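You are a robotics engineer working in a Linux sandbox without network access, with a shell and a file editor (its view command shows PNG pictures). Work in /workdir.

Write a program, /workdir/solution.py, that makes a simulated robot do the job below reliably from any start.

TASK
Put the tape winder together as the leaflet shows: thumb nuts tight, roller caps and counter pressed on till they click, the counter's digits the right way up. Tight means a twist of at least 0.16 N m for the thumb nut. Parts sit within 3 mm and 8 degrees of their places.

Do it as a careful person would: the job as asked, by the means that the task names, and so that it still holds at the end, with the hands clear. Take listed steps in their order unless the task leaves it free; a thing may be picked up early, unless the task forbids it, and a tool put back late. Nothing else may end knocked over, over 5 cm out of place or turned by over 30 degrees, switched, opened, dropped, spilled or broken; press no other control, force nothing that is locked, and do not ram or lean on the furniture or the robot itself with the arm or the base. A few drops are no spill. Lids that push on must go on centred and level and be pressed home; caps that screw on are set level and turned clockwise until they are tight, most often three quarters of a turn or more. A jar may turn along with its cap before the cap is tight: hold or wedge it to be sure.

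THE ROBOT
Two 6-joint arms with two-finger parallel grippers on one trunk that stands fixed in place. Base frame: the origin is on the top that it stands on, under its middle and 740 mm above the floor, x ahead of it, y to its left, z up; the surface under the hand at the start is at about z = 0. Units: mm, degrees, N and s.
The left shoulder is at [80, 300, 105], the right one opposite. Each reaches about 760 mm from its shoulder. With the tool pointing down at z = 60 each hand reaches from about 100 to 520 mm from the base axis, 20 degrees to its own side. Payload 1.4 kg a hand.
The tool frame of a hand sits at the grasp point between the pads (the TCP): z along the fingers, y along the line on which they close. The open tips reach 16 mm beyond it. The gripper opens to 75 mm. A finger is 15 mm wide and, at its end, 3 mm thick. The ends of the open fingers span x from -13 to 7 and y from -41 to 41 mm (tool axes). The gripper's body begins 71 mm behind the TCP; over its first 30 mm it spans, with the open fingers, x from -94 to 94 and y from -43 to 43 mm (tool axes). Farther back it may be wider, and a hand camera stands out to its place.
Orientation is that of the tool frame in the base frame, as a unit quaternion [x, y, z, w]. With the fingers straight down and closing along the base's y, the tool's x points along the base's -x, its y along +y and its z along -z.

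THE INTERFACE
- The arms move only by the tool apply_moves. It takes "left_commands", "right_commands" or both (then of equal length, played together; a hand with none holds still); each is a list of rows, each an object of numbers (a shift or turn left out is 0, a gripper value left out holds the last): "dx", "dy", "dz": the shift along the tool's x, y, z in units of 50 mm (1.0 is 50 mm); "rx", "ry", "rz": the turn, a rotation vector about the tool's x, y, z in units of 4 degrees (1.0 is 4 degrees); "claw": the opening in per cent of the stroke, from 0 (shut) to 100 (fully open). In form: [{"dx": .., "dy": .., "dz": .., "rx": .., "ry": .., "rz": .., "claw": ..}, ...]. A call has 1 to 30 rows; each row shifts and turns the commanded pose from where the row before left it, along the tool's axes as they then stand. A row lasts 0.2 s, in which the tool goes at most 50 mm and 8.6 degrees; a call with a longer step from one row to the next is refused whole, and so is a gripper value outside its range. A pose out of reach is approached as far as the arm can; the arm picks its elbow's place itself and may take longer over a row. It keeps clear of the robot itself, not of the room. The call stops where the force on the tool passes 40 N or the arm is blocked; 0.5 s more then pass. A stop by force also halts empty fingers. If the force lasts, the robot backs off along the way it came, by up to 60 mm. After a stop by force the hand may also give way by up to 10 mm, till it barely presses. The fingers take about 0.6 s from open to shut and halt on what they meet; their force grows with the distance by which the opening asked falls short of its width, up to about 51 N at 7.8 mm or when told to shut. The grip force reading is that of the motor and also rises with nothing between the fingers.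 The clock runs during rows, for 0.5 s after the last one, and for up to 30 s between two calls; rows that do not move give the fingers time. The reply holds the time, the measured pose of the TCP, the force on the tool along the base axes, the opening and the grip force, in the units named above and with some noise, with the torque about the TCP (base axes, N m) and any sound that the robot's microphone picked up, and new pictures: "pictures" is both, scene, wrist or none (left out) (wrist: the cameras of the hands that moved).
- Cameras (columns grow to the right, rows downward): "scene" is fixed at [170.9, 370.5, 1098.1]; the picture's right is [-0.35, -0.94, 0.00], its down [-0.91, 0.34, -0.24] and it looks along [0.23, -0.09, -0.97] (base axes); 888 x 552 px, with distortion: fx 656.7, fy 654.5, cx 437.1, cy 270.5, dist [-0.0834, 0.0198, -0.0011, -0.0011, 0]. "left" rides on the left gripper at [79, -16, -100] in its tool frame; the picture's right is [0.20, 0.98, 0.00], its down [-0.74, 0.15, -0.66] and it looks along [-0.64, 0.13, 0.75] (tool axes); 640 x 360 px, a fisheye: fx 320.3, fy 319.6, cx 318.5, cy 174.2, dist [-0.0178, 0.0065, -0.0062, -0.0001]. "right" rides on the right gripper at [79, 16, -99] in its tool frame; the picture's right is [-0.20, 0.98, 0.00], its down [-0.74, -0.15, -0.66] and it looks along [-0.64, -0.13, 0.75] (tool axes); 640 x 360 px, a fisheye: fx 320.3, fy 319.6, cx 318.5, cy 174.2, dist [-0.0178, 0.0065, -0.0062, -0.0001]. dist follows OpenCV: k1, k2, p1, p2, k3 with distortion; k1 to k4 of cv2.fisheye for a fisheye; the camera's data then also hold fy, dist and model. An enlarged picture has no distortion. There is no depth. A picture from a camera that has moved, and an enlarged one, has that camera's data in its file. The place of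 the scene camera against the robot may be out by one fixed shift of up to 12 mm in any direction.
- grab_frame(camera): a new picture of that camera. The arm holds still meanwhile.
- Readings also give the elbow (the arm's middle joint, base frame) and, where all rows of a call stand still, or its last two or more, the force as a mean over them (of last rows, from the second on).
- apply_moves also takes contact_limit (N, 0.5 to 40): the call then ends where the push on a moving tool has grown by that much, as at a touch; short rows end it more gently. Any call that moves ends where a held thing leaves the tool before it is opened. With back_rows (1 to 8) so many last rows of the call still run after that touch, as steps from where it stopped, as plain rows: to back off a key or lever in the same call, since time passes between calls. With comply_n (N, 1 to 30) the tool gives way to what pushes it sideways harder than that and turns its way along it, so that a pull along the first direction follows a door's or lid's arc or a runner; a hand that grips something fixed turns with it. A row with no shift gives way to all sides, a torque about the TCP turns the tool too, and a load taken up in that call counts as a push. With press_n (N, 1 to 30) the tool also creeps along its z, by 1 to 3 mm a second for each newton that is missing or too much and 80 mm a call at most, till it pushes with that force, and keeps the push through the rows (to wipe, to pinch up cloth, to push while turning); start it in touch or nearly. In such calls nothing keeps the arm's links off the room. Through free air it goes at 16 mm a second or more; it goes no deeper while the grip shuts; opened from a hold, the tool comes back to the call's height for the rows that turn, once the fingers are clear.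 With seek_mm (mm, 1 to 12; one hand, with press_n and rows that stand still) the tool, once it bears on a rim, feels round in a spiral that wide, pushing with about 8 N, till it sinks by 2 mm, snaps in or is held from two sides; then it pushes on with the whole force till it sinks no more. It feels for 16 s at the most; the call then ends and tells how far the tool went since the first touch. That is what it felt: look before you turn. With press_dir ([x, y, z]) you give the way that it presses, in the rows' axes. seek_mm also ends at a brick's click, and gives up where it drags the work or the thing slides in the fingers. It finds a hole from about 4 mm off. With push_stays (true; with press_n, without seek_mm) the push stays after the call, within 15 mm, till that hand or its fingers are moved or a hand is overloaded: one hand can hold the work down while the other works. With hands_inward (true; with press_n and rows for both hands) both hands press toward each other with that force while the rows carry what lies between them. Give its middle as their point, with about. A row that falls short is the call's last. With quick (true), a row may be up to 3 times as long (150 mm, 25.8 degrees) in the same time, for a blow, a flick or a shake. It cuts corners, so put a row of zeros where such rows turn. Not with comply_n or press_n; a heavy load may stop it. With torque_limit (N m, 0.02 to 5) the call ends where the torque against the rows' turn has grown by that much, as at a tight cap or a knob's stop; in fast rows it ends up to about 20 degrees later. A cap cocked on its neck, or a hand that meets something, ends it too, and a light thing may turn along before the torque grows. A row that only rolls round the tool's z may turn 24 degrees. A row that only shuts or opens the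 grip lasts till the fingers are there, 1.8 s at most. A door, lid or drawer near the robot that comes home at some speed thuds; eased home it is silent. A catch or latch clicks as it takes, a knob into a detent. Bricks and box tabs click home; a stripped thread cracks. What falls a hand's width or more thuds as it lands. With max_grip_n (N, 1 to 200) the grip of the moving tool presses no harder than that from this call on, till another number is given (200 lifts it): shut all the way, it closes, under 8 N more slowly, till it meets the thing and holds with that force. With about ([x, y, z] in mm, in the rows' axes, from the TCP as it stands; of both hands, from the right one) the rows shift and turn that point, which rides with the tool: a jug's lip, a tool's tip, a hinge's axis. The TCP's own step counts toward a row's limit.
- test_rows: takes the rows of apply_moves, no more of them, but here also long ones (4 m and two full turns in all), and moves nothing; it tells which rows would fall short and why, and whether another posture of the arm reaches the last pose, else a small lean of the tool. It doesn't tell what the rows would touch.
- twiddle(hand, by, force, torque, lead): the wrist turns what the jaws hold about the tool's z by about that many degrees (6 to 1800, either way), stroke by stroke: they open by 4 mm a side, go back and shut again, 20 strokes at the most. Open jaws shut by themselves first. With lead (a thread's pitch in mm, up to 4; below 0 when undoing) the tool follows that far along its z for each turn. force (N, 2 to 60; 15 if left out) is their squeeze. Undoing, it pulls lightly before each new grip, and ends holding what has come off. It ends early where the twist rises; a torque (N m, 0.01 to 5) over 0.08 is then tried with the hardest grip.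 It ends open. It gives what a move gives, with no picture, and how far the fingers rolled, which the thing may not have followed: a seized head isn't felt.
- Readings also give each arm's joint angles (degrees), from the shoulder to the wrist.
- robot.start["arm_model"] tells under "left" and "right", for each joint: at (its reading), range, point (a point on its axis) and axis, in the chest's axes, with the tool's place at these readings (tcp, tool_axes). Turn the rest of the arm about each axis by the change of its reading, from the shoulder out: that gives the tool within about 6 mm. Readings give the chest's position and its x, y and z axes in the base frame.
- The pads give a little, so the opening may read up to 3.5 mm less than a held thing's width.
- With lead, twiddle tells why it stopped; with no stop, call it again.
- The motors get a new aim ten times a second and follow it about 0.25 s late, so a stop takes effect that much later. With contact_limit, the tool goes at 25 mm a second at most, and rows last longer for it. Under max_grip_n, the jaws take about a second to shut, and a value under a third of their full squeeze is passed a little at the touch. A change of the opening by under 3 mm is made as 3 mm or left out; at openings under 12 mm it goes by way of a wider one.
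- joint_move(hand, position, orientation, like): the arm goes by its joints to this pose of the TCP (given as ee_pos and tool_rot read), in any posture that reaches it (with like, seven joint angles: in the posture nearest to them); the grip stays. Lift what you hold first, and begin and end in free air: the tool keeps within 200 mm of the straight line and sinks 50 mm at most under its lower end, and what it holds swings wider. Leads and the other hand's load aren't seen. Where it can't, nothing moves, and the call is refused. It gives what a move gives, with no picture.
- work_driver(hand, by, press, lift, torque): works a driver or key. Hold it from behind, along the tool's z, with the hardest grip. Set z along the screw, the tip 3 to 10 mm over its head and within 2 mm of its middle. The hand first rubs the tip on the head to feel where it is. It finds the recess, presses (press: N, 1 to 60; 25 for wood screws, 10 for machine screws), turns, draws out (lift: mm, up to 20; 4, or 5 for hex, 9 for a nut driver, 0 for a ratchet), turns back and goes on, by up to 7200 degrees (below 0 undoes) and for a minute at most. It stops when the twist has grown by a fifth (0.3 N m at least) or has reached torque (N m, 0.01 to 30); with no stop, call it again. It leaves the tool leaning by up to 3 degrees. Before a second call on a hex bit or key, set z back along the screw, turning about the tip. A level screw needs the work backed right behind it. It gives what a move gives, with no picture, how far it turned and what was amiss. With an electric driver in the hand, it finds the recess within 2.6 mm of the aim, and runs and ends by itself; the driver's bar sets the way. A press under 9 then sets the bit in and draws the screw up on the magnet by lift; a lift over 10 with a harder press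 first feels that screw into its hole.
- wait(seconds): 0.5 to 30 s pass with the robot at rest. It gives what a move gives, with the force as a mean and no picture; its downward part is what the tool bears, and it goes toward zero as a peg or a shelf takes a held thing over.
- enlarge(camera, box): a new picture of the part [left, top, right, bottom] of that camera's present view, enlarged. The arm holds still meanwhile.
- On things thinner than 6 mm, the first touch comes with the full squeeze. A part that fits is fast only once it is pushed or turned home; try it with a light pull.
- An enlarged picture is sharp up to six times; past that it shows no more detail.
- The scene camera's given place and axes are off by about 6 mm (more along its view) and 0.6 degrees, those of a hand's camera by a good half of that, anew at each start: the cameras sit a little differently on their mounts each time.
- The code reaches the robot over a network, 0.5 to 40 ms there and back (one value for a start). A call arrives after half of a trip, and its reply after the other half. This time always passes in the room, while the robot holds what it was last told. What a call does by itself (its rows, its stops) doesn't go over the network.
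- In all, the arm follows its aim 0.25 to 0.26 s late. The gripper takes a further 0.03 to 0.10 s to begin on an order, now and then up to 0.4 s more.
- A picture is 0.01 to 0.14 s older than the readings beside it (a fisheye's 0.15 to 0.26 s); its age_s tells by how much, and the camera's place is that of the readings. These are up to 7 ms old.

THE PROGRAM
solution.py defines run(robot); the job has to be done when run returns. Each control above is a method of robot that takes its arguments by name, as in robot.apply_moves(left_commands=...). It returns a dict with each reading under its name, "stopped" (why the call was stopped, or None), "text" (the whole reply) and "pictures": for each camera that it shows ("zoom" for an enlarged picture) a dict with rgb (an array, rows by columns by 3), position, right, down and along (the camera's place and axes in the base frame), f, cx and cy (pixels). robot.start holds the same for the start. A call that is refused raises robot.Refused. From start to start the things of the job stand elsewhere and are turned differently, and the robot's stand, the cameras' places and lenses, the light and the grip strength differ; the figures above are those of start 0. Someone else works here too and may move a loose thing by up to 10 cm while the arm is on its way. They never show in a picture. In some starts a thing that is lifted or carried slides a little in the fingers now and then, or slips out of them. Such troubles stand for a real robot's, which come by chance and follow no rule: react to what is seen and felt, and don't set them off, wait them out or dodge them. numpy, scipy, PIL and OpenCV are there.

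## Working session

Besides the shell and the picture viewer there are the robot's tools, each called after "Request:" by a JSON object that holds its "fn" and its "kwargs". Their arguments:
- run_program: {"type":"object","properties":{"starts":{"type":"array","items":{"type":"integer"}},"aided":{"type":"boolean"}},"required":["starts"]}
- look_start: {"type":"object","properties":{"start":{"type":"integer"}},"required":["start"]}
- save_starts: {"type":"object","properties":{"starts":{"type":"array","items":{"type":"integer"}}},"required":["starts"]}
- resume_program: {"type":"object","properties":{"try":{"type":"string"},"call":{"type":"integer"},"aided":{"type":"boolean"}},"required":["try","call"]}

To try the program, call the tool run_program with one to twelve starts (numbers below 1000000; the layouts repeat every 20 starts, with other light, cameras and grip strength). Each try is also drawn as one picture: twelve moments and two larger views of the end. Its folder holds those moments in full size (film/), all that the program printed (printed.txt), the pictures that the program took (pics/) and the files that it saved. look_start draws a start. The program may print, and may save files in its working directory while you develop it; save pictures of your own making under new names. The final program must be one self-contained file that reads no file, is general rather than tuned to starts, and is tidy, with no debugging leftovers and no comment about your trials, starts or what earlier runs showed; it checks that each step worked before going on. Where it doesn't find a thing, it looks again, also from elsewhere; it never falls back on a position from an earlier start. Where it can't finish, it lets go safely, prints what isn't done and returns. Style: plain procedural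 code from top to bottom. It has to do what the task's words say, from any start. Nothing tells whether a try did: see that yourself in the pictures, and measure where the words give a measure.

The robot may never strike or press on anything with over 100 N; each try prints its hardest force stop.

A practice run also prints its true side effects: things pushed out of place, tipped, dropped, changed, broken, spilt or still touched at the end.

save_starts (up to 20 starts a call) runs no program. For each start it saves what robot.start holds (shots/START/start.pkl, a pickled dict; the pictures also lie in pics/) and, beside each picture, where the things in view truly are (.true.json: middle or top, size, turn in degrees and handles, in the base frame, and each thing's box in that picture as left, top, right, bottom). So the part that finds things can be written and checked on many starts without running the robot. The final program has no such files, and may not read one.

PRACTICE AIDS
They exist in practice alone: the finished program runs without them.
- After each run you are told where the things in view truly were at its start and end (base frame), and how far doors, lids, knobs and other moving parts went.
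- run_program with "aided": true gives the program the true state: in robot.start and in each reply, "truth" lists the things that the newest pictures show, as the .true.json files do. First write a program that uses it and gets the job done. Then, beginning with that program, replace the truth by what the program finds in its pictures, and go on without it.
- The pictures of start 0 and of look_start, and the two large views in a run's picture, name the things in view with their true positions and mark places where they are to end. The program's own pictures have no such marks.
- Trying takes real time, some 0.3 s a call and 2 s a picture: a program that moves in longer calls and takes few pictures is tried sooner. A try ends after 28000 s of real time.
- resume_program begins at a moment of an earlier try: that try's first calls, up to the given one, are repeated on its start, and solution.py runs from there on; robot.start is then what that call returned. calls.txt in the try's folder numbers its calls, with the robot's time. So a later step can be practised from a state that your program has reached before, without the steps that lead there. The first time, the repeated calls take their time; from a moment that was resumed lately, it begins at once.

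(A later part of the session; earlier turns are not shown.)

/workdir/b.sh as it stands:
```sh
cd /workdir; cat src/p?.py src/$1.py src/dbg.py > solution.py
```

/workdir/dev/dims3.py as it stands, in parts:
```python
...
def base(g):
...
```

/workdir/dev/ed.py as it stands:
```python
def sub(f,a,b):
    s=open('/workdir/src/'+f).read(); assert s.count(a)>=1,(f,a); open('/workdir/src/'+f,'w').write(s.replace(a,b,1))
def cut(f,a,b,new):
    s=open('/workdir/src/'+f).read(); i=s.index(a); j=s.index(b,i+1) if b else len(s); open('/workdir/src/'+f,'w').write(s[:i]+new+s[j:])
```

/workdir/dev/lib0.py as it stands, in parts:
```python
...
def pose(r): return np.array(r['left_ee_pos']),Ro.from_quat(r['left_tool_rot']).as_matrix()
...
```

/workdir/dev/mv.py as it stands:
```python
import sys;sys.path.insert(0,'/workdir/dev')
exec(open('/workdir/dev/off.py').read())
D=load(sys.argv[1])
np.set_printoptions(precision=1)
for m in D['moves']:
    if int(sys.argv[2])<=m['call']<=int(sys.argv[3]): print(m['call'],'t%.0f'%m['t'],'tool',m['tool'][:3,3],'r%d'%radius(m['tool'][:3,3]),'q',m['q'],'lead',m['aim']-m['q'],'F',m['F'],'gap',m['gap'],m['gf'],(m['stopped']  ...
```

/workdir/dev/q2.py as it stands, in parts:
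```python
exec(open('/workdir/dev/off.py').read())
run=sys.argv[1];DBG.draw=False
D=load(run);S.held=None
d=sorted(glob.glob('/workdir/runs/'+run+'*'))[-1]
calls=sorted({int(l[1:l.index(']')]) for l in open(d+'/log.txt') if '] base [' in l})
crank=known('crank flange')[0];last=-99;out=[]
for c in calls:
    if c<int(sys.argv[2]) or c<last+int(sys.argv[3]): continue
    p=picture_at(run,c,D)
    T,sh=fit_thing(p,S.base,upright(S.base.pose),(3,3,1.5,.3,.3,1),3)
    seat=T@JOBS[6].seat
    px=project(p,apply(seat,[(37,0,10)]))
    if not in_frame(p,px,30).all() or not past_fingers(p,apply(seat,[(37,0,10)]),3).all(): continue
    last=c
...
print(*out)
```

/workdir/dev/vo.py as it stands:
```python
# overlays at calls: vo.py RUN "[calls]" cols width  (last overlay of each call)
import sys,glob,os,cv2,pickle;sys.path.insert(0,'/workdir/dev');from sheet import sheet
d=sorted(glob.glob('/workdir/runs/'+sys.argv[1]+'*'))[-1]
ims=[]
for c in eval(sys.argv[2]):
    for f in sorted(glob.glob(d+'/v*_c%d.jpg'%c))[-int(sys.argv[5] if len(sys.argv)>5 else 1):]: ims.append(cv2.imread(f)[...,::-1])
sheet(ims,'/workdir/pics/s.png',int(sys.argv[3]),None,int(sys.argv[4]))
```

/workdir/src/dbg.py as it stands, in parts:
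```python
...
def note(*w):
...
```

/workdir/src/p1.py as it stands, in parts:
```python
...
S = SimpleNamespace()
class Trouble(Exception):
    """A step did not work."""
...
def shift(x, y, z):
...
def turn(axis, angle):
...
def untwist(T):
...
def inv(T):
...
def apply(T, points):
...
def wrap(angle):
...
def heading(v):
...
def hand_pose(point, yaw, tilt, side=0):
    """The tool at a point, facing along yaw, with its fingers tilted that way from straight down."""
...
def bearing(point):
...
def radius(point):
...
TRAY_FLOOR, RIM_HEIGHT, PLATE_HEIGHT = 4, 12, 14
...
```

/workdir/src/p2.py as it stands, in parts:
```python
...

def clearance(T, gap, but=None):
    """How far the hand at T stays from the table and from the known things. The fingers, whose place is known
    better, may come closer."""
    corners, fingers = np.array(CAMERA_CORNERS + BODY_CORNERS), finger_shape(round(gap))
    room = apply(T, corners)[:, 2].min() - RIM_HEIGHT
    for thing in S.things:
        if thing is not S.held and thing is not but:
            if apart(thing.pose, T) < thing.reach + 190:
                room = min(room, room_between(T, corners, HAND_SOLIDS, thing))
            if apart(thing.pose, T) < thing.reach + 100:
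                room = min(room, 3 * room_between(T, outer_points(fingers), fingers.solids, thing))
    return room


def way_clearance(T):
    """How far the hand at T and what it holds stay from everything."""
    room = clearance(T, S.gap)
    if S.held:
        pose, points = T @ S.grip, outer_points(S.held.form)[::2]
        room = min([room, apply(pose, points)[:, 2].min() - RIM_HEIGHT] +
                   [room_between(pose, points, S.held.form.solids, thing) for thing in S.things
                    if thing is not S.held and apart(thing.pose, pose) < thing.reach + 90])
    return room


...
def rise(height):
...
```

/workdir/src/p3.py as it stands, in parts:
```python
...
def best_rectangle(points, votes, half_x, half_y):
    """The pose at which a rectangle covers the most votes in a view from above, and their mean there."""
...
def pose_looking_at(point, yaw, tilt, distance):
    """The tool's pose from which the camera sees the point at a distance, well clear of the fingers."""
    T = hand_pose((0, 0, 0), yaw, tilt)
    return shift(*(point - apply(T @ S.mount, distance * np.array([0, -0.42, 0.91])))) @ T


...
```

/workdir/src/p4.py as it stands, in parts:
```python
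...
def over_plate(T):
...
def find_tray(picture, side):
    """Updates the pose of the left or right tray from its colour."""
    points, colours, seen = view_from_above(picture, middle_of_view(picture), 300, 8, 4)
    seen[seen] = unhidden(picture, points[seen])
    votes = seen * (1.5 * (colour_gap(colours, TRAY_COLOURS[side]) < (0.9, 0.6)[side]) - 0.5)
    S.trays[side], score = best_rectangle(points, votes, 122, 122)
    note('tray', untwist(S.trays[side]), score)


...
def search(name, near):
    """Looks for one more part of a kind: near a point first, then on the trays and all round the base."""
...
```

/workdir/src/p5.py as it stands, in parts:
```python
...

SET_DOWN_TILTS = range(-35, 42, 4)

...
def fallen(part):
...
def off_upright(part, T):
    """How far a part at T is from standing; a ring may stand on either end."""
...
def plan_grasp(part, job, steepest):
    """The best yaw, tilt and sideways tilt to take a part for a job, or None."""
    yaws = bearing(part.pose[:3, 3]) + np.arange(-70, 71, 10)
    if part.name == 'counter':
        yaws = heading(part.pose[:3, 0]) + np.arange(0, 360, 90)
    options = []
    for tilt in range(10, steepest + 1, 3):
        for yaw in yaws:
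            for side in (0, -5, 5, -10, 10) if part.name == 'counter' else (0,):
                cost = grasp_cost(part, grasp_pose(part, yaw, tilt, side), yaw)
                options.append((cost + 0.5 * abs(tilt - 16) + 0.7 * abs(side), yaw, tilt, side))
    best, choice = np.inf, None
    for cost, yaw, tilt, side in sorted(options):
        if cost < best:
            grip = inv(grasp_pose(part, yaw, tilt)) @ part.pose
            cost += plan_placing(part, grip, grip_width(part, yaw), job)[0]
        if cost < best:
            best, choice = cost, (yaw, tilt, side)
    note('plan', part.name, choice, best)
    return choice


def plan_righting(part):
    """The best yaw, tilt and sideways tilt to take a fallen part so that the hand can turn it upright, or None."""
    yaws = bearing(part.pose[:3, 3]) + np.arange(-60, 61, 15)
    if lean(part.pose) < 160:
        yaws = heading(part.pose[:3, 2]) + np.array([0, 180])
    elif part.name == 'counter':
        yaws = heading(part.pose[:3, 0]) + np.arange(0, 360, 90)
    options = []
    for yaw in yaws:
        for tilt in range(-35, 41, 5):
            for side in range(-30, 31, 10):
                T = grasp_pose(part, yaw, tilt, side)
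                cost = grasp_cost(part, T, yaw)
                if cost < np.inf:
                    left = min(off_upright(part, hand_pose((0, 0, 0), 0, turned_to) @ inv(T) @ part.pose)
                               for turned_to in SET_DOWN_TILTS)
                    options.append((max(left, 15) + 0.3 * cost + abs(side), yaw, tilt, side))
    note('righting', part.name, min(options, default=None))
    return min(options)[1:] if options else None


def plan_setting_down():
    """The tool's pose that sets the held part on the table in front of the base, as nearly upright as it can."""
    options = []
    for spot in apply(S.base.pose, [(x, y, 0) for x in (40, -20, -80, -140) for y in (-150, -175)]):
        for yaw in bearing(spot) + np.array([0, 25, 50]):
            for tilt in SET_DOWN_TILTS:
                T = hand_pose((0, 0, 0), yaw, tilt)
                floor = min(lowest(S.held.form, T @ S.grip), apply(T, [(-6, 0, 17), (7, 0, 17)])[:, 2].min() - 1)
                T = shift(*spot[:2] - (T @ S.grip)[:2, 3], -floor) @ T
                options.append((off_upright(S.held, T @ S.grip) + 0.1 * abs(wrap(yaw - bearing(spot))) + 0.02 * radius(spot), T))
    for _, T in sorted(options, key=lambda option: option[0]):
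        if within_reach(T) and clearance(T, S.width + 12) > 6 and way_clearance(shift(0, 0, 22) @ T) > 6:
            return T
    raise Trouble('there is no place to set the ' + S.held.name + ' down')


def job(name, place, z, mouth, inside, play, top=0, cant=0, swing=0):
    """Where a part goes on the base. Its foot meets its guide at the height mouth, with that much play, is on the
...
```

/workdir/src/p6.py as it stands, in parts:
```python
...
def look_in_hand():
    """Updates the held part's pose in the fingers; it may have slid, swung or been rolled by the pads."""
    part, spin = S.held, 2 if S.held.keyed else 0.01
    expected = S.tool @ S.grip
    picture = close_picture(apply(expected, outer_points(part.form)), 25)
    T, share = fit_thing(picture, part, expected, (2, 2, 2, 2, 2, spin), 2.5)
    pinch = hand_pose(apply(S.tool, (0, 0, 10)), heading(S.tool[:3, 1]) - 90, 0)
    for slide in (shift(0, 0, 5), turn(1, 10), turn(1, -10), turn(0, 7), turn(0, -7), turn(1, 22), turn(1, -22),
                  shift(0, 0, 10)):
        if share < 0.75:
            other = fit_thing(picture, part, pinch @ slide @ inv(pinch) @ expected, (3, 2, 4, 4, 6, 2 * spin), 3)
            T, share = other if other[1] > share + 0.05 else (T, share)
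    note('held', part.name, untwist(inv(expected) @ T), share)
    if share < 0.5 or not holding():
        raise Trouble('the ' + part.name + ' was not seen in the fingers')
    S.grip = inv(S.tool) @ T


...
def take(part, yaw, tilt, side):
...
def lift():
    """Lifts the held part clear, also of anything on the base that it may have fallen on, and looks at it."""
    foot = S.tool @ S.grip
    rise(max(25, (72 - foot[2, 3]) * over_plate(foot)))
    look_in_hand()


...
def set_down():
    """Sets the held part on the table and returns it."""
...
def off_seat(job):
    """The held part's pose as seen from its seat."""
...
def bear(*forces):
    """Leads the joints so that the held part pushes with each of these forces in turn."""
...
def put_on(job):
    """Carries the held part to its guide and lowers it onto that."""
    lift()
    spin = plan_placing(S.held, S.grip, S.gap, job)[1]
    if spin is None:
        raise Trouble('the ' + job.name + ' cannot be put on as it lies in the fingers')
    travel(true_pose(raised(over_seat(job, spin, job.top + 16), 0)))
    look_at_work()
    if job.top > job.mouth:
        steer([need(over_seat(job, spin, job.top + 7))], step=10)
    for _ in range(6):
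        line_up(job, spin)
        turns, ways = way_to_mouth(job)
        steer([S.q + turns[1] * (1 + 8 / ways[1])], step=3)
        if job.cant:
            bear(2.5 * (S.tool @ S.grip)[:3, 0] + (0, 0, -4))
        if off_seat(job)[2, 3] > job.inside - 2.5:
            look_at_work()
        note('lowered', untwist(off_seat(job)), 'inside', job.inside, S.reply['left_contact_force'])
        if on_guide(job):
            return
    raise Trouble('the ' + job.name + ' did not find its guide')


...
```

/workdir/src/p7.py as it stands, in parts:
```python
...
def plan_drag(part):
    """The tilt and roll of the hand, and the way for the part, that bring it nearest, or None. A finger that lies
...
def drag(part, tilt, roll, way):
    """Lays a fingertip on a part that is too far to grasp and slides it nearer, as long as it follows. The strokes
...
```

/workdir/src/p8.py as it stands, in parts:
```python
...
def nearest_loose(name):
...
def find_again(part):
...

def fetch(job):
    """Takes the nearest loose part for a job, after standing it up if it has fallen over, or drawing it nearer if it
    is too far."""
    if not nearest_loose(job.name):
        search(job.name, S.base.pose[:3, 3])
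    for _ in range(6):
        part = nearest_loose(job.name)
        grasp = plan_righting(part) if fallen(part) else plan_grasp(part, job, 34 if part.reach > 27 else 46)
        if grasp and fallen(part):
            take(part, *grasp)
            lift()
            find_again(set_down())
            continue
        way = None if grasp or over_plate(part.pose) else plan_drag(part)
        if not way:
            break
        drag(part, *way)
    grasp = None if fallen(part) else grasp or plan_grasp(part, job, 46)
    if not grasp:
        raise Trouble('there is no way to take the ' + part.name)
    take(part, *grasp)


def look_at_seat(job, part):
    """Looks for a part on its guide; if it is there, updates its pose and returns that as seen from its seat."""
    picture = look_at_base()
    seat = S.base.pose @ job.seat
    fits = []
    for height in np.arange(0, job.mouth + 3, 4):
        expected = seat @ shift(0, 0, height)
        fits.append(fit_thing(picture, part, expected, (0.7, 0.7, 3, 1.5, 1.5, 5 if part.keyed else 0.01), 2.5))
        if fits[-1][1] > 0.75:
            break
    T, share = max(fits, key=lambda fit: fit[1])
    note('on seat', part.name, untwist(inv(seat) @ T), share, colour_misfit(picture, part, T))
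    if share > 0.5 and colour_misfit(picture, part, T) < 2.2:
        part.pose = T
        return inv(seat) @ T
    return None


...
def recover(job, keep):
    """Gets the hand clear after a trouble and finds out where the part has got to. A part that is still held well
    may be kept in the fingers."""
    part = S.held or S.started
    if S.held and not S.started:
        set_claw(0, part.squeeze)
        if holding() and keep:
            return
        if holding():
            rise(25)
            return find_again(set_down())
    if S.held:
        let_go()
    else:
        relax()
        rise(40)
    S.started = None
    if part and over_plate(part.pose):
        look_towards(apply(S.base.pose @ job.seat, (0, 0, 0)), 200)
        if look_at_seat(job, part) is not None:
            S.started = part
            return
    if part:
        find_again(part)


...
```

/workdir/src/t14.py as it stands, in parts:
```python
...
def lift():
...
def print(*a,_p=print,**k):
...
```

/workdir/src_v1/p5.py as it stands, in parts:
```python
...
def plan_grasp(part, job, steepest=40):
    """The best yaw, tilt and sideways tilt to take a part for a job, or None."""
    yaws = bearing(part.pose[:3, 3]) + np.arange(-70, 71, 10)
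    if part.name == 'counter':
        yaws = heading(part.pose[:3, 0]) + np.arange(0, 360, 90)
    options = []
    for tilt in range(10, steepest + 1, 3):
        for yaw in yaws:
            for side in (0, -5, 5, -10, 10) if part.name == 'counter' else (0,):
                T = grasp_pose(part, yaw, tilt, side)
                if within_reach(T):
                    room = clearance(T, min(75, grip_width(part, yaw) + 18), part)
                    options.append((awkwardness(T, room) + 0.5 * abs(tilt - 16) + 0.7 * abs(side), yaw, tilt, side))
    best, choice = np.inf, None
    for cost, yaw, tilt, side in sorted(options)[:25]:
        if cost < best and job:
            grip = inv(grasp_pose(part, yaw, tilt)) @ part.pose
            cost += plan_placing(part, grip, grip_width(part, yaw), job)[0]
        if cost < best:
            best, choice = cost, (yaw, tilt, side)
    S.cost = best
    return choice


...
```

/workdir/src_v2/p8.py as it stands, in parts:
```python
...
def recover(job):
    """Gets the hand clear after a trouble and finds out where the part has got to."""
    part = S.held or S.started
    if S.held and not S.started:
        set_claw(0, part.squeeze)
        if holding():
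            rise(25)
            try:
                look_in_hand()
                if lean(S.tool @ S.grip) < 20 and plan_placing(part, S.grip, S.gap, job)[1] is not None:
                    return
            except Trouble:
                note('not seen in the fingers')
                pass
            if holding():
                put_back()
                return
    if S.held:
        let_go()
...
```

```bash
cd /workdir; python3 dev/vo.py 038_start5 "[510,528]" 2 600; cp pics/s.png pics/s1.png;  python3 dev/vc.py 038_start5 "[519,528,625,864]" 4 300; python3 -c "
import cv2,numpy as np
a=cv2.imread('/workdir/pics/s1.png');b=cv2.imread('/workdir/pics/s.png');cv2.imwrite('/workdir/pics/s.png',np.vstack([a,b]))"; cat > dev/crank.py <<'E'
import sys,glob,re
for d in sys.argv[1:]:
    print(d,[l.strip()[:90] for l in open(d+'/log.txt') if 'on seat crank' in l or 'found crank' in l])
E
python3 dev/crank.py runs/035_* runs/038_*; ls runs/038_start5 | grep -v "^v0\|^v1\|^ck"
```

```text
runs/035_start10 ['[50] found crank flange [244.23 -88.9   10.53] -137.35 0.82', '[298] on seat crank flange [ 0.11 -0.31 -0.07  0.01  0.17  0.13] 0.83 1.07']
runs/035_start12 ['[50] found crank flange [289.96 -46.1    4.55] -138.41 0.82', '[358] on seat crank flange [-0.11  0.23 -0.25 -0.11  0.19 -0.43] 0.82 0.89']
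runs/035_start15 ['[50] found crank flange [299.88 -43.76   1.92] -128.14 0.8', '[410] on seat crank flange [-0.17  0.04 -0.28  0.01  0.25 -2.34] 0.79 0.95']
runs/035_start9 ['[50] found crank flange [298.71 -39.35   3.19] -133.9 0.87', '[434] on seat crank flange [-0.   -0.25 -0.31 -0.14  0.18 -2.43] 0.86 1.02']
runs/038_start1 ['[50] found crank flange [223.35 -41.6    5.7 ] -135.72 0.98']
runs/038_start3 ['[50] found crank flange [301.2  -43.61   2.78] -134.26 0.9', '[559] on seat crank flange [ 0.34  0.17 -0.33  0.01  0.26  0.89] 0.81 0.77']
runs/038_start5 ['[50] found crank flange [296.99 -44.35   5.2 ] -134.3 0.96', '[528] on seat crank flange [ 0.22 -0.14 -0.25  0.01  0.09 -0.26] 0.88 0.94']
runs/038_start7 ['[50] found crank flange [212.55 -45.83   6.18] -134.57 0.95', '[432] on seat crank flange [-0.18 -0.35  0.22  0.1   0.1   0.68] 0.87 1.01']
calls.txt
film
film.png
log.pkl
log.txt
pics
printed.txt
solution.py
```

View /workdir/pics/s.png

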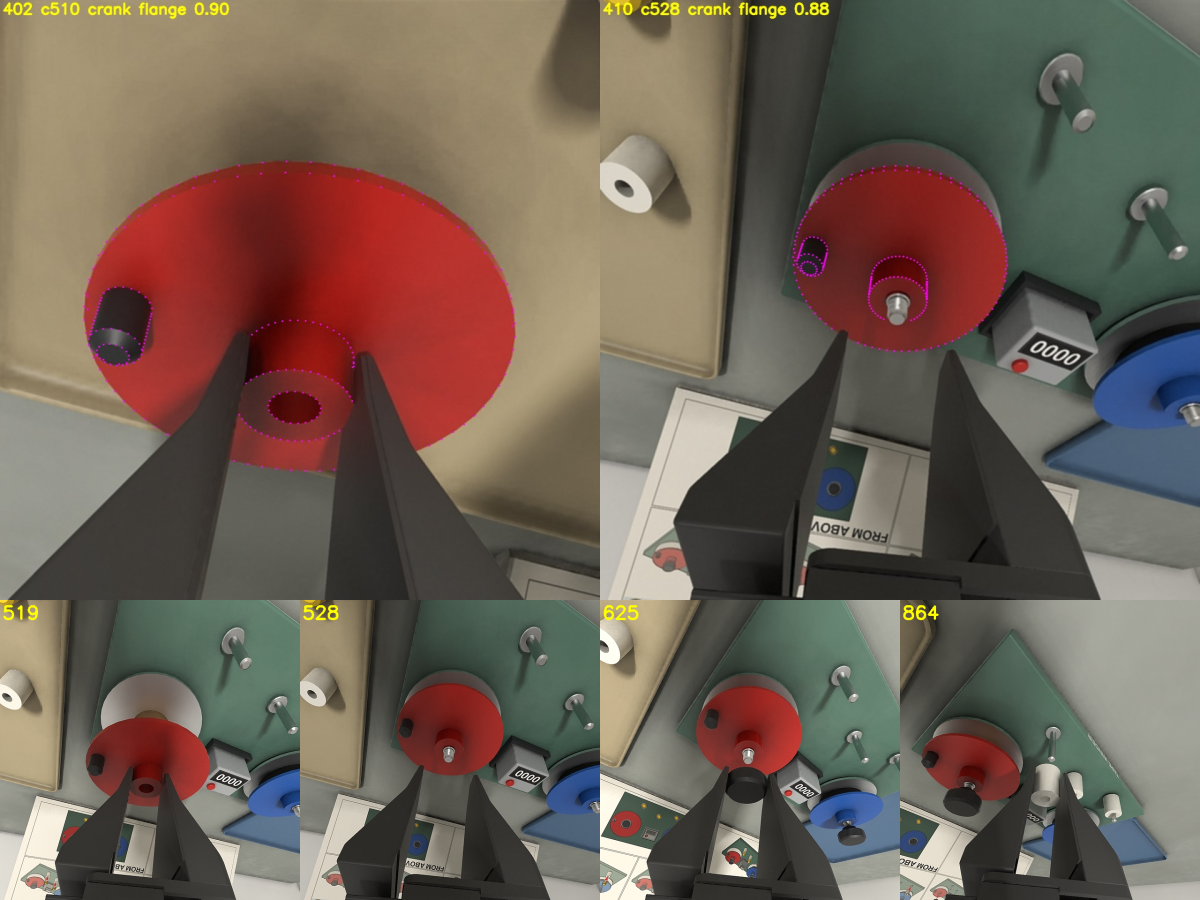

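```bash
cd /workdir; cp -r src src_v3; cat > dev/e.py <<'E'
exec(open('/workdir/dev/ed.py').read())
sub('p2',"""    room = apply(T, corners)[:, 2].min() - RIM_HEIGHT
""","""    room = headroom(apply(T, corners))
""")
sub('p2',"""        room = min([room, apply(pose, points)[:, 2].min() - RIM_HEIGHT] +
""","""        room = min([room, headroom(apply(pose, points))] +
""")
sub('p2',"""def clearance(T, gap, but=None):""","""def headroom(points):
    \"\"\"How far points stay above the trays' rims or, well away from the trays, above the table and what lies flat on it.\"\"\"
    bare = len(S.trays) == 2 and all(np.abs(apply(inv(T), points)[:, :2]).max(1).min() > 145 for T in S.trays.values())
    return points[:, 2].min() - (4 if bare else RIM_HEIGHT)


def clearance(T, gap, but=None):""")
sub('p4',"""    S.trays[side], score = best_rectangle(points, votes, 122, 122)
    note('tray', untwist(S.trays[side]), score)
""","""    T, score = best_rectangle(points, votes, 122, 122)
    note('tray', untwist(T), score)
    if score > 0.3 or side not in S.trays:
        S.trays[side] = T
""")
sub('p5',"range(-35, 42, 4)","range(-43, 42, 4)")
sub('p5',"""        for tilt in range(-35, 41, 5):""","""        for tilt in range(-40, 46, 5):""")
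sub('p5',"max(left, 15) + 0.3 * cost + abs(side), yaw","max(left, 15) + 0.3 * cost + abs(side) + 5 * (tilt < 0), yaw")
sub('p5',"""    \"\"\"The best yaw, tilt and sideways tilt to take a part for a job, or None.\"\"\"""","""    \"\"\"The best yaw, tilt and sideways tilt to take a part for a job, or just to move it, or None.\"\"\"""")
sub('p5',"""        if cost < best:
            grip = inv(""","""        if cost < best and job:
            grip = inv(""")
sub('p5',"""    \"\"\"The tool's pose that sets the held part on the table in front of the base, as nearly upright as it can.\"\"\"""",
"""    \"\"\"The tool's pose that sets the held part on the table in front of the base, as nearly upright as it can, and
    facing as it will on the base if that matters.\"\"\"""")
sub('p5',"""        for yaw in bearing(spot) + np.array([0, 25, 50]):
""","""        for away in (-50, -25, 0, 25, 50):
""")
sub('p5',"""                T = hand_pose((0, 0, 0), yaw, tilt)
                floor""","""                T = hand_pose((0, 0, 0), bearing(spot) + away, tilt)
                floor""")
sub('p5',"""                options.append((off_upright(S.held, T @ S.grip) + 0.1 * abs(wrap(yaw - bearing(spot))) + 0.02 * radius(spot), T))
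""","""                askew = S.held.keyed * abs(heading((inv(S.base.pose) @ T @ S.grip)[:3, 0]))
                cost = off_upright(S.held, T @ S.grip) + 0.05 * abs(away) + 0.07 * askew + 0.02 * radius(spot)
                options.append((cost, T))
""")
sub('p6',"""    for slide in (shift(0, 0, 5), turn(1, 10), turn(1, -10), turn(0, 7), turn(0, -7), turn(1, 22), turn(1, -22),
                  shift(0, 0, 10)):""","""    for slide in (shift(0, 0, 5), shift(0, 0, -6), turn(1, 10), turn(1, -10), turn(0, 7), turn(0, -7), turn(1, 22),
                  turn(1, -22), shift(0, 0, 10)):""")
sub('p6',"""    \"\"\"Lifts the held part clear, also of anything on the base that it may have fallen on, and looks at it.\"\"\"
    foot = S.tool @ S.grip
    rise(max(25, (72 - foot[2, 3]) * over_plate(foot)))
    look_in_hand()
""","""    \"\"\"Lifts the held part clear, also of any spindle or pin that it may be on.\"\"\"
    foot = S.tool @ S.grip
    rise(max(25, (78 - foot[2, 3]) * over_plate(foot)))
""")
sub('p6',"""    lift()
    spin = plan_placing""","""    lift()
    look_in_hand()
    spin = plan_placing""")
sub('p6',"""        if job.cant:
            bear(2.5 * (S.tool @ S.grip)[:3, 0] + (0, 0, -4))
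""","""        for force in (4, 6, 6):
            if job.cant and (force == 4 or off_seat(job)[2, 3] > job.inside - 2.5):
                bear(2.5 * (S.tool @ S.grip)[:3, 0] + (0, 0, -force))
                note('   bear', untwist(off_seat(job)))
""")
cut('p8',"def fetch(job):","def look_at_seat",'''def fetch(job):
    """Takes the nearest loose part for a job. One that is too far is drawn nearer first, and one that has fallen over
    or cannot be put on as it lies is set down anew."""
    for _ in range(7):
        if not nearest_loose(job.name):
            search(job.name, S.base.pose[:3, 3])
        part = nearest_loose(job.name)
        steepest = 34 if part.reach > 27 else 46
        grasp = None if fallen(part) else plan_grasp(part, job, steepest)
        way = plan_drag(part) if not grasp and radius(part.pose[:3, 3]) > 480 and not over_plate(part.pose) else None
        if way and not (fallen(part) and plan_righting(part)):
            drag(part, *way)
            continue
        grasp = None if fallen(part) else grasp or plan_grasp(part, job, 46)
        if grasp:
            return take(part, *grasp)
        grasp = plan_righting(part) if fallen(part) else plan_grasp(part, None, 46)
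        if not grasp:
            find_again(part)
            break
        take(part, *grasp)
        lift()
        look_in_hand()
        find_again(set_down())
    raise Trouble('no way was found to take the ' + job.name)


''')
sub('p8',"""            rise(25)
            return find_again(set_down())""","""            lift()
            return find_again(set_down())""")
sub('p8',"""            rise(25)
            set_down()""","""            lift()
            set_down()""")
E
python3 dev/e.py; cat dev/ed.py; grep -n "def fetch" -A32 src/p8.py | tail -8
```

```text
def sub(f,a,b):
    s=open('/workdir/src/'+f).read(); assert s.count(a)>=1,(f,a); open('/workdir/src/'+f,'w').write(s.replace(a,b,1))
def cut(f,a,b,new):
    s=open('/workdir/src/'+f).read(); i=s.index(a); j=s.index(b,i+1) if b else len(s); open('/workdir/src/'+f,'w').write(s[:i]+new+s[j:])
39-    picture = look_at_base()
40-    seat = S.base.pose @ job.seat
41-    fits = []
42-    for height in np.arange(0, job.mouth + 3, 4):
43-        expected = seat @ shift(0, 0, height)
44-        fits.append(fit_thing(picture, part, expected, (0.7, 0.7, 3, 1.5, 1.5, 5 if part.keyed else 0.01), 2.5))
45-        if fits[-1][1] > 0.75:
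46-            breakTraceback (most recent call last):
  File "/workdir/dev/e.py", line 2, in <module>
    sub('p2',"""    room = apply(T, corners)[:, 2].min() - RIM_HEIGHT
    ~~~^^^^^^^^^^^^^^^^^^^^^^^^^^^^^^^^^^^^^^^^^^^^^^^^^^^^^^^^^^^^^^
    ""","""    room = headroom(apply(T, corners))
    ^^^^^^^^^^^^^^^^^^^^^^^^^^^^^^^^^^^^^^^^^^^^^
    """)
    ^^^^
  File "<string>", line 2, in sub
FileNotFoundError: [Errno 2] No such file or directory: '/workdir/src/p2'
```

```bash
cd /workdir; sed -i "s#'/workdir/src/'+f#'/workdir/src/'+f.replace('.py','')+'.py'#g" dev/ed.py; python3 dev/e.py; sh b.sh t0; python3 -c "import ast;ast.parse(open('solution.py').read())"
```

```text
(no output)
```

Request:
{"fn": "run_program", "kwargs": {"starts": [21,25,22,39]}}

```text
start 21: the program ran to its end; ended at 1548 s after 784 calls; force stops 0; side effects: none; picture: runs/039_start21/film.png
truly, at the start (base frame, mm): winder base middle [373.0, 290.0, 34.0], turned -131.0 degrees; lower flange middle [707.0, 445.0, 14.0], turned -135.0 degrees; lower flange middle [622.0, 361.0, 14.0], turned -135.0 degrees; full roll middle [631.0, 539.0, 14.0], turned -135.0 degrees; upper flange middle [304.0, 42.0, 12.0], turned -135.0 degrees; empty core middle [576.0, 484.0, 14.0], turned -135.0 degrees; crank flange middle [219.0, -42.0, 12.0], turned -135.0 degrees; guide roller middle [260.0, 120.0, 16.0], turned -135.0 degrees; guide roller middle [222.0, 82.0, 16.0], turned -135.0 degrees; guide roller middle [184.0, 44.0, 16.0], turned -135.0 degrees; thumb nut middle [99.0, 47.0, 13.0], turned 135.0 degrees; thumb nut middle [143.0, 3.0, 13.0], turned 135.0 degrees; roller cap middle [216.0, 164.0, 11.0], turned 135.0 degrees; roller cap middle [178.0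, 126.0, 11.0], turned 135.0 degrees; roller cap middle [140.0, 88.0, 11.0], turned 135.0 degrees; counter middle [525.0, 433.0, 23.0], turned -135.0 degrees
truly, at the end (base frame, mm): winder base middle [373.0, 290.0, 34.0], turned -131.0 degrees; lower flange middle [331.0, 213.0, 28.0], turned -157.0 degrees; lower flange middle [445.0, 341.0, 28.0], turned -128.0 degrees; full roll middle [445.0, 342.0, 31.0], turned -148.0 degrees; upper flange middle [445.0, 342.0, 49.0], turned -80.0 degrees; empty core middle [330.0, 213.0, 31.0], turned -171.0 degrees; crank flange middle [330.0, 213.0, 49.0], turned -131.0 degrees; guide roller middle [370.0, 375.0, 30.0], turned -145.0 degrees; guide roller middle [342.0, 317.0, 30.0], turned -83.0 degrees; guide roller middle [288.0, 282.0, 30.0], turned -73.0 degrees; thumb nut middle [445.0, 342.0, 67.0], turned -165.0 degrees; thumb nut middle [331.0, 213.0, 67.0], turned -172.0 degrees; roller cap middle [370.0, 375.0, 50.0], turned 124.0 degrees; roller cap middle [343.0, 317.0, 50.0], turned -169.0 degrees; roller cap middle [288.0, 282.0, 50.0], turned -169.0 degrees; counter middle [395.0, 271.0, 33.0], turned -131.0 degrees
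Trying again: stopped in row 28 (left hand): the held thing left the tool; the commanded pose is now the measured one
The tape winder is put together.

start 25: the program ran to its end; ended at 1919 s after 963 calls; force stops 0; side effects: none; picture: runs/039_start25/film.png
truly, at the start (base frame, mm): winder base middle [445.0, 289.0, 34.0], turned -134.0 degrees; lower flange middle [778.0, 445.0, 14.0], turned -135.0 degrees; lower flange middle [693.0, 361.0, 14.0], turned -135.0 degrees; full roll middle [701.0, 539.0, 14.0], turned -135.0 degrees; upper flange middle [375.0, 42.0, 12.0], turned -135.0 degrees; empty core middle [647.0, 484.0, 14.0], turned -135.0 degrees; crank flange middle [290.0, -42.0, 12.0], turned -135.0 degrees; guide roller middle [331.0, 120.0, 16.0], turned -135.0 degrees; guide roller middle [293.0, 82.0, 16.0], turned -135.0 degrees; guide roller middle [255.0, 44.0, 16.0], turned -135.0 degrees; thumb nut middle [170.0, 47.0, 13.0], turned 135.0 degrees; thumb nut middle [214.0, 3.0, 13.0], turned 135.0 degrees; roller cap middle [287.0, 164.0, 11.0], turned 135.0 degrees; roller cap middle [249.0, 126.0, 11.0], turned 135.0 degrees; roller cap middle [211.0, 88.0, 11.0], turned 135.0 degrees; counter middle [595.0, 433.0, 23.0], turned -135.0 degrees
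truly, at the end (base frame, mm): winder base middle [444.0, 290.0, 34.0], turned -134.0 degrees; lower flange middle [398.0, 214.0, 28.0], turned -149.0 degrees; lower flange middle [519.0, 338.0, 28.0], turned -143.0 degrees; full roll middle [519.0, 338.0, 31.0], turned 159.0 degrees; upper flange middle [519.0, 338.0, 49.0], turned -91.0 degrees; empty core middle [398.0, 215.0, 31.0], turned 108.0 degrees; crank flange middle [399.0, 214.0, 49.0], turned -87.0 degrees; guide roller middle [359.0, 286.0, 30.0], turned -176.0 degrees; guide roller middle [446.0, 374.0, 30.0], turned -87.0 degrees; guide roller middle [415.0, 317.0, 30.0], turned -77.0 degrees; thumb nut middle [519.0, 337.0, 67.0], turned -169.0 degrees; thumb nut middle [399.0, 214.0, 67.0], turned -178.0 degrees; roller cap middle [359.0, 286.0, 50.0], turned 161.0 degrees; roller cap middle [446.0, 374.0, 50.0], turned 164.0 degrees; roller cap middle [416.0, 317.0, 50.0], turned -165.0 degrees; counter middle [466.0, 269.0, 33.0], turned -134.0 degrees
Trying again: stopped in row 3 (left hand): the arm was blocked; the commanded pose is now the measured one
Trying again: the winder base was not found
The tape winder is put together.

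start 22: the program ran to its end; ended at 1853 s after 920 calls; force stops 0; side effects: none; picture: runs/039_start22/film.png
truly, at the start (base frame, mm): winder base middle [470.0, 282.0, 34.0], turned -138.0 degrees; lower flange middle [778.0, 445.0, 14.0], turned -135.0 degrees; lower flange middle [693.0, 361.0, 14.0], turned -135.0 degrees; full roll middle [701.0, 539.0, 14.0], turned -135.0 degrees; upper flange middle [375.0, 42.0, 12.0], turned -135.0 degrees; empty core middle [647.0, 484.0, 14.0], turned -135.0 degrees; crank flange middle [290.0, -42.0, 12.0], turned -135.0 degrees; guide roller middle [331.0, 120.0, 16.0], turned -135.0 degrees; guide roller middle [293.0, 82.0, 16.0], turned -135.0 degrees; guide roller middle [255.0, 44.0, 16.0], turned -135.0 degrees; thumb nut middle [170.0, 47.0, 13.0], turned 135.0 degrees; thumb nut middle [214.0, 3.0, 13.0], turned 135.0 degrees; roller cap middle [287.0, 164.0, 11.0], turned 135.0 degrees; roller cap middle [249.0, 126.0, 11.0], turned 135.0 degrees; roller cap middle [211.0, 88.0, 11.0], turned 135.0 degrees; counter middle [595.0, 433.0, 23.0], turned -135.0 degrees
truly, at the end (base frame, mm): winder base middle [469.0, 282.0, 34.0], turned -138.0 degrees; lower flange middle [419.0, 209.0, 28.0], turned -152.0 degrees; lower flange middle [546.0, 325.0, 28.0], turned -119.0 degrees; full roll middle [546.0, 324.0, 31.0], turned -141.0 degrees; upper flange middle [546.0, 325.0, 49.0], turned -92.0 degrees; empty core middle [418.0, 210.0, 31.0], turned -170.0 degrees; crank flange middle [419.0, 209.0, 49.0], turned -138.0 degrees; guide roller middle [384.0, 283.0, 30.0], turned -109.0 degrees; guide roller middle [476.0, 366.0, 30.0], turned -78.0 degrees; guide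 roller middle [442.0, 312.0, 30.0], turned -77.0 degrees; thumb nut middle [547.0, 325.0, 67.0], turned -104.0 degrees; thumb nut middle [419.0, 209.0, 67.0], turned 180.0 degrees; roller cap middle [385.0, 283.0, 50.0], turned 159.0 degrees; roller cap middle [476.0, 366.0, 50.0], turned -168.0 degrees; roller cap middle [443.0, 311.0, 50.0], turned -166.0 degrees; counter middle [490.0, 260.0, 33.0], turned -138.0 degrees
Trying again: the thumb nut cannot be put on as it lies in the fingers
Trying again: the thumb nut cannot be put on as it lies in the fingers
Trying again: the winder base was not found
The tape winder is put together.

start 39: the program ran to its end; ended at 1624 s after 791 calls; force stops 0; side effects: none; picture: runs/039_start39/film.png
truly, at the start (base frame, mm): winder base middle [392.0, 275.0, 34.0], turned -136.0 degrees; lower flange middle [707.0, 445.0, 14.0], turned -135.0 degrees; lower flange middle [622.0, 361.0, 14.0], turned -135.0 degrees; full roll middle [631.0, 539.0, 14.0], turned -135.0 degrees; upper flange middle [304.0, 42.0, 12.0], turned -135.0 degrees; empty core middle [576.0, 484.0, 14.0], turned -135.0 degrees; crank flange middle [219.0, -42.0, 12.0], turned -135.0 degrees; guide roller middle [260.0, 120.0, 16.0], turned -135.0 degrees; guide roller middle [222.0, 82.0, 16.0], turned -135.0 degrees; guide roller middle [184.0, 44.0, 16.0], turned -135.0 degrees; thumb nut middle [99.0, 47.0, 13.0], turned 135.0 degrees; thumb nut middle [143.0, 3.0, 13.0], turned 135.0 degrees; roller cap middle [216.0, 164.0, 11.0], turned 135.0 degrees; roller cap middle [178.0, 126.0, 11.0], turned 135.0 degrees; roller cap middle [140.0, 88.0, 11.0], turned 135.0 degrees; counter middle [525.0, 433.0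, 23.0], turned -135.0 degrees
truly, at the end (base frame, mm): winder base middle [392.0, 275.0, 34.0], turned -136.0 degrees; lower flange middle [344.0, 201.0, 28.0], turned -153.0 degrees; lower flange middle [467.0, 321.0, 28.0], turned -117.0 degrees; full roll middle [467.0, 321.0, 31.0], turned -140.0 degrees; upper flange middle [468.0, 321.0, 49.0], turned -88.0 degrees; empty core middle [344.0, 201.0, 31.0], turned -170.0 degrees; crank flange middle [345.0, 200.0, 49.0], turned -136.0 degrees; guide roller middle [395.0, 360.0, 30.0], turned -79.0 degrees; guide roller middle [364.0, 304.0, 30.0], turned -77.0 degrees; guide roller middle [307.0, 273.0, 30.0], turned -79.0 degrees; thumb nut middle [468.0, 321.0, 67.0], turned -161.0 degrees; thumb nut middle [345.0, 201.0, 67.0], turned -169.0 degrees; roller cap middle [396.0, 360.0, 50.0], turned -172.0 degrees; roller cap middle [364.0, 304.0, 50.0], turned -161.0 degrees; roller cap middle [307.0, 273.0, 50.0], turned -166.0 degrees; counter middle [413.0, 254.0, 33.0], turned -135.0 degrees
Trying again: the counter was not where it had been
The tape winder is put together.
```

```bash
cd /workdir; for r in 25 22; do grep -E "=====|TROUBLE" runs/039_start$r/log.txt | cut -c1-60 | tr '\n' ' ' | sed 's/===== //g; s/None//g'; echo; done; n=$(grep "TROUBLE stopped" runs/039_start25/log.txt | head -1 | sed 's/\[\([0-9]*\)\].*/\1/'); ./LL 039_start25 $((n-16)) $((n+40)) 130 | head -50
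```

```text
[56] counter  [93] TROUBLE stopped in row 3 (left hand): the arm was block [117] lower flange  [163] lower flange  [241] empty core  [282] full roll  [342] upper flange  [373] crank flange  [401] thumb nut  [613] thumb nut  [775] guide roller  [800] guide roller  [825] guide roller  [850] roller cap  [884] TROUBLE the winder base was not found [906] roller cap  [934] roller cap  
[56] counter  [91] lower flange  [142] lower flange  [196] empty core  [224] full roll  [280] upper flange  [304] crank flange  [330] thumb nut  [340] TROUBLE the thumb nut cannot be put on as it lies in t [343] TROUBLE the thumb nut cannot be put on as it lies in t [558] thumb nut  [721] guide roller  [751] guide roller  [778] guide roller  [807] roller cap  [838] TROUBLE the winder base was not found [863] roller cap  [887] roller cap  
[77] base [ 0.24 0.46 0.65 0. -0.18 0.14] 0.79
[77] held? [ 0.12 0.19 0.05 0.33 -0.01 -0.1 ] 0.91
[79] base [ 0.84 0.84 0.23 -0.04 -0.08 -0.14] 0.81
[79] held? [-0.01 0.14 -0.29 0.27 -0.43 0.05] 0.95
[80] held counter [ 0.08 0.12 -0.07 0.36 -0.17 -0.08] 0.94
[80] line up [ 0.61 7.81 -4.38] askew 0.5
[83] base [-0.24 -0.61 -0.44 -0.1 -0.24 0.12] 0.81
[83] held? [ 0.08 0.19 -0.16 0.33 -0.25 0.12] 0.85
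[83] line up [-0.6 7.14 0.13] askew 0.71
[84] lowered [ 0.54 -2.12 2.32 -1.04 -0.82 -0.09] inside 5.5 [-1.0, 0.5, 0.1]
[87] press 10 [1.0, 0.0, 12.0] [ 1.38 -3.29 -0.77 -0.57 -0.3 0.2 ]
[88] press 16 [1.5, -1.3, 18.0] [ 1.97 -4.95 -2.08 -1.03 -0.52 0.16]
[89] press 21 [-0.5, -0.4, 22.3] [ 4.03 -7.12 -4.11 -1.48 -0.9 0.23]
[90] press 26 [1.4, -0.4, 27.6] [ 4.82 -8.77 -8.35 -1.95 -1.28 0.27]
[91] press 30 [0.4, -0.7, 32.1] [ 5.02 -9.26 -8.89 -2.04 -1.48 0.24]
[92] press 34 [1.9, -0.9, 36.0] [ 6.01 -9.11 -9.52 -2.12 -1.54 0.17]
[93] >> apply_moves {} | stopped in row 3 (left hand): the arm was blocked; the commanded pose is now the measured one
[93] TROUBLE stopped in row 3 (left hand): the arm was blocked; the commanded pose is now the measured one
[100] base [-0.58 -0.92 -0.99 -0.17 -0. 0. ] 0.82
[100] on seat counter [-0.07 -0.74 1.24 0.68 -0.43 -0.88] 0.82 0.32
[100] plan counter ((-45.28), 16, 0) 11.84
[104] loose counter [472.94 266.99 13.39] moved [-0.16 0.91 1.08] lean 0.2 0.97 0.5
[106] loose counter [473.2 266.75 13.13] moved [ 0.26 -0.23 -0.26] lean 0.12 0.92 0.78
[108] grasp miss [ 0.14 -0.39 -0.87 -0.22 -0.13 0.31]
[109] gap 39.3 40 34.9
[112] press 10 [0.8, -0.7, 12.0] [-0.08 -1.82 0.82 -0.39 0.06 0.1 ]
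[113] >> apply_moves {} | heard: snap
[113] press 16 [-1.3, 1.2, 17.1] [ 0.62 -2.7 -0.83 -0.62 0.01 0.07]
[117] base [-0.24 -0.21 -0.1 0.04 -0.21 -0.1 ] 0.8
[117] on seat counter [ 0.11 -1.04 0.13 0.24 -0.02 0.17] 0.99 0.45
[117] ===== lower flange None
[117] plan lower flange None inf
[120] tray [704.74 440.36 0. 0. 0. 45. ] 0.55
[120] drag 30 -90 [-50. 50. 0.]
[124] loose lower flange [701.94 356.29 0.77] moved [ 1.98 -2.68 0.81] lean 0.28 0.65 0.28
[126] finger [-1.85 0.71 -1.05] [-3.1, -1.0, 3.6]
[127] finger [-0.29 -0.04 -1.36] [5.3, -1.9, 5.1]
[128] loose lower flange [694.63 365.54 -0.19] moved [-0.47 1.04 -0.96] lean 0.39 0.76 0.28
[129] finger [-0.62 2.6 -1.19] [4.8, -1.4, 5.1]
[130] loose lower flange [683.81 379.25 -0.09] moved [ 0.06 -0.03 0.1 ] lean 0.41 0.77 0.28
[131] finger [-0.41 2.22 -0.88] [4.2, -0.3, 5.0]
[132] loose lower flange [673.67 389.75 0.24] moved [ 0.04 -0.05 0.34] lean 0.41 0.76 0.31
[133] finger [ 0.28 1.33 -0.58] [6.0, -1.3, 5.1]
```

```bash
cd /workdir; ./LL 039_start25 56 76 130 | grep plan; python3 dev/mv.py 039_start25 84 93 | cut -c1-150; ./LL 039_start25 866 897 130 | grep -v "held?" | head -30; python3 dev/vc.py 039_start25 "[83,868,876,879,887,890]" 3 450
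```

```text
[56] plan counter ((45.04), 22, -10) 28.8
84 t180 tool [467.4 261.9  45.3] r409 q [  5.1  21.2  97.8  44.1 101.6  50.4] lead [ 0.   1.1 -0.1 -0.1 -0.4  0.1] F [-1.0, 0.5, 0.1] gap 32.3 31.5 
85 t182 tool [466.9 262.1  43.9] r408 q [  5.2  20.3  99.7  42.  101.9  50.5] lead [ 0.3  0.4  1.   0.2 -0.2  0.4] F [5.7, 0.7, 4.1] gap 32.3 32.1 
86 t183 tool [466.8 262.2  43.7] r408 q [  5.2  20.4  99.6  42.1 101.9  50.6] lead [ 0.3  0.3  1.   0.1 -0.2  0.3] F [1.9, 0.3, 3.3] gap 32.1 56.2 
87 t185 tool [465.6 262.   42.2] r407 q [  5.2  20.5  99.7  42.3 101.9  50.7] lead [-0.   3.2  2.5  3.4 -0.4 -0.4] F [1.0, 0.0, 12.0] gap 32.1 56.0 
88 t186 tool [464.3 262.7  40.9] r405 q [  5.1  20.7  99.7  42.6 102.   50.6] lead [ 0.   4.8  3.9  4.8 -0.8 -0.4] F [1.5, -1.3, 18.0] gap 32.1 56.2 
89 t188 tool [461.6 262.7  38.9] r403 q [  5.2  20.7  99.9  42.9 102.   50.7] lead [-0.   6.3  4.6  6.  -1.  -0.7] F [-0.5, -0.4, 22.3] gap 31.9 55.5 
90 t189 tool [460.2 263.3  34.7] r401 q [  5.1  21.2 100.2  42.8 102.   50.7] lead [ 0.1  7.2  5.6  7.4 -1.2 -0.7] F [1.4, -0.4, 27.6] gap 31.9 55.8 
91 t190 tool [459.8 263.5  34.2] r401 q [  5.   21.3 100.1  43.  101.9  50.6] lead [ 0.1  8.6  6.7  7.6 -1.3 -0.7] F [0.4, -0.7, 32.1] gap 31.9 55.7 
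92 t192 tool [459.3 262.7  33.6] r400 q [  5.2  21.3 100.2  43.  101.9  50.7] lead [-0.1  9.7  7.3  8.6 -1.5 -0.9] F [1.9, -0.9, 36.0] gap 31.9 55.7 
93 t193 tool [467.  262.8  43. ] r408 q [  5.2  20.4  99.7  42.1 102.3  50.7] lead [-0.  11.4  8.5 10.1 -2.  -0.9] F [-0.4, 1.0, 3.7] gap 31.9 55.1 st
[869] base guesses []
[872] base guesses []
[875] base guesses []
[878] base guesses []
[881] base guesses []
[884] base guesses []
[887] held roller cap [-0.17 -0.01 0. -0.29 -2.44 -0. ] 0.93
[890] base [-0.47 -0.14 -0.09 -0.25 0.34 0.01] 0.67
[892] base [ 0.35 0.25 0.27 -0.27 0.22 -0.07] 0.62
[892] line up [ 0.76 9.67 -2.4 ] askew 0.19
[897] base [ 0.09 -0.15 -0.39 -0.15 0.15 0.04] 0.68
[897] line up [0.81 8.69 0.41] askew 0.43
```

View /workdir/pics/s.png

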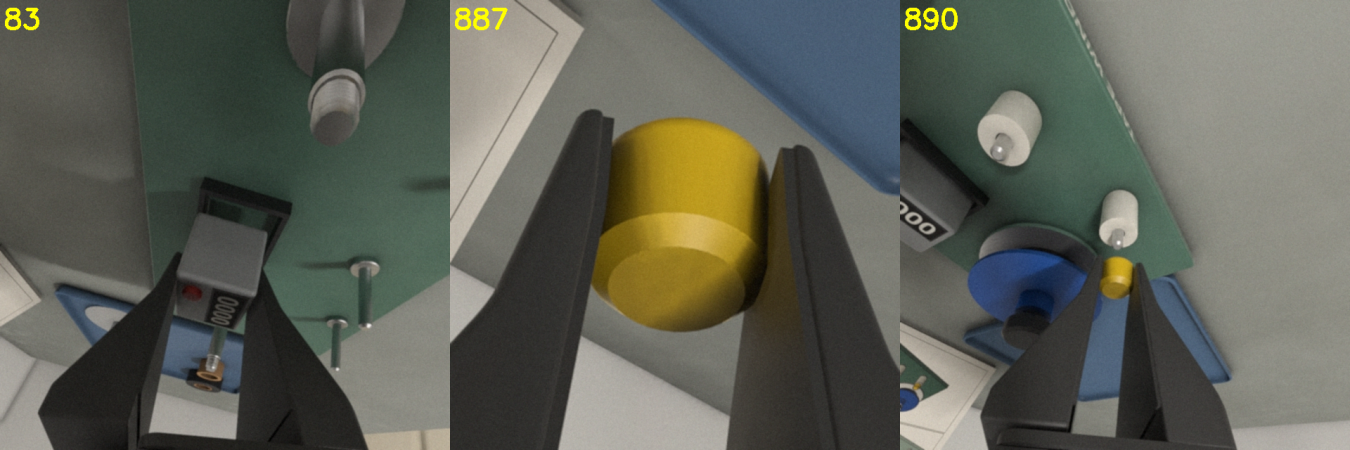

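```bash
cd /workdir; python3 dev/q2.py 039_start25 400 12 | tail -1; ./LL 039_start25 858 866 130 | tail -4;  ./LL 039_start22 815 821 130 | tail -3; python3 dev/vo.py 039_start25 "[863,864,865,866]" 2 650 ; cp pics/s.png pics/s1.png; python3 dev/vo.py 039_start22 "[817,818,819,820]" 2 650; python3 -c "
import cv2,numpy as np
a=cv2.imread('/workdir/pics/s1.png');b=cv2.imread('/workdir/pics/s.png');print(a.shape,b.shape);cv2.imwrite('/workdir/pics/s.png',np.hstack([a[:650,:650],b[:650,:650]]))"
```

```text
401:-8/-6.3(0.62) 627:40/39.0(0.64) 640:40/38.1(0.84) 662:40/37.8(0.85) 685:35/35.9(0.84) 708:32/32.9(0.85) 731:32/32.2(0.84) 744:40/38.6(0.60) 775:39/37.1(0.65) 838:40/38.4(0.65) 850:40/37.8(0.67) 947:40/39.0(0.69) 961:40/38.0(0.63)
[860] held roller cap [ 0.57 0.06 0.62 -0.23 -0.41 -0. ] 0.95
[863] base [-0.6 -0.33 -0.34 -0.2 0.11 0.18] 0.6
[863] held? [-0.03 -0.14 -0.07 -0.03 0. -0. ] 0.91
[865] base [ 0.63 0.72 -0.37 -0.3 0.15 -0.23] 0.45
[816] held roller cap [ 0.49 0.1 -0.25 -0.1 -0.58 -0. ] 0.95
[819] base [ 2.71 0.3 -0.16 -0.03 0.02 -0.23] 0.49
(650, 1300, 3) (650, 1300, 3)
```

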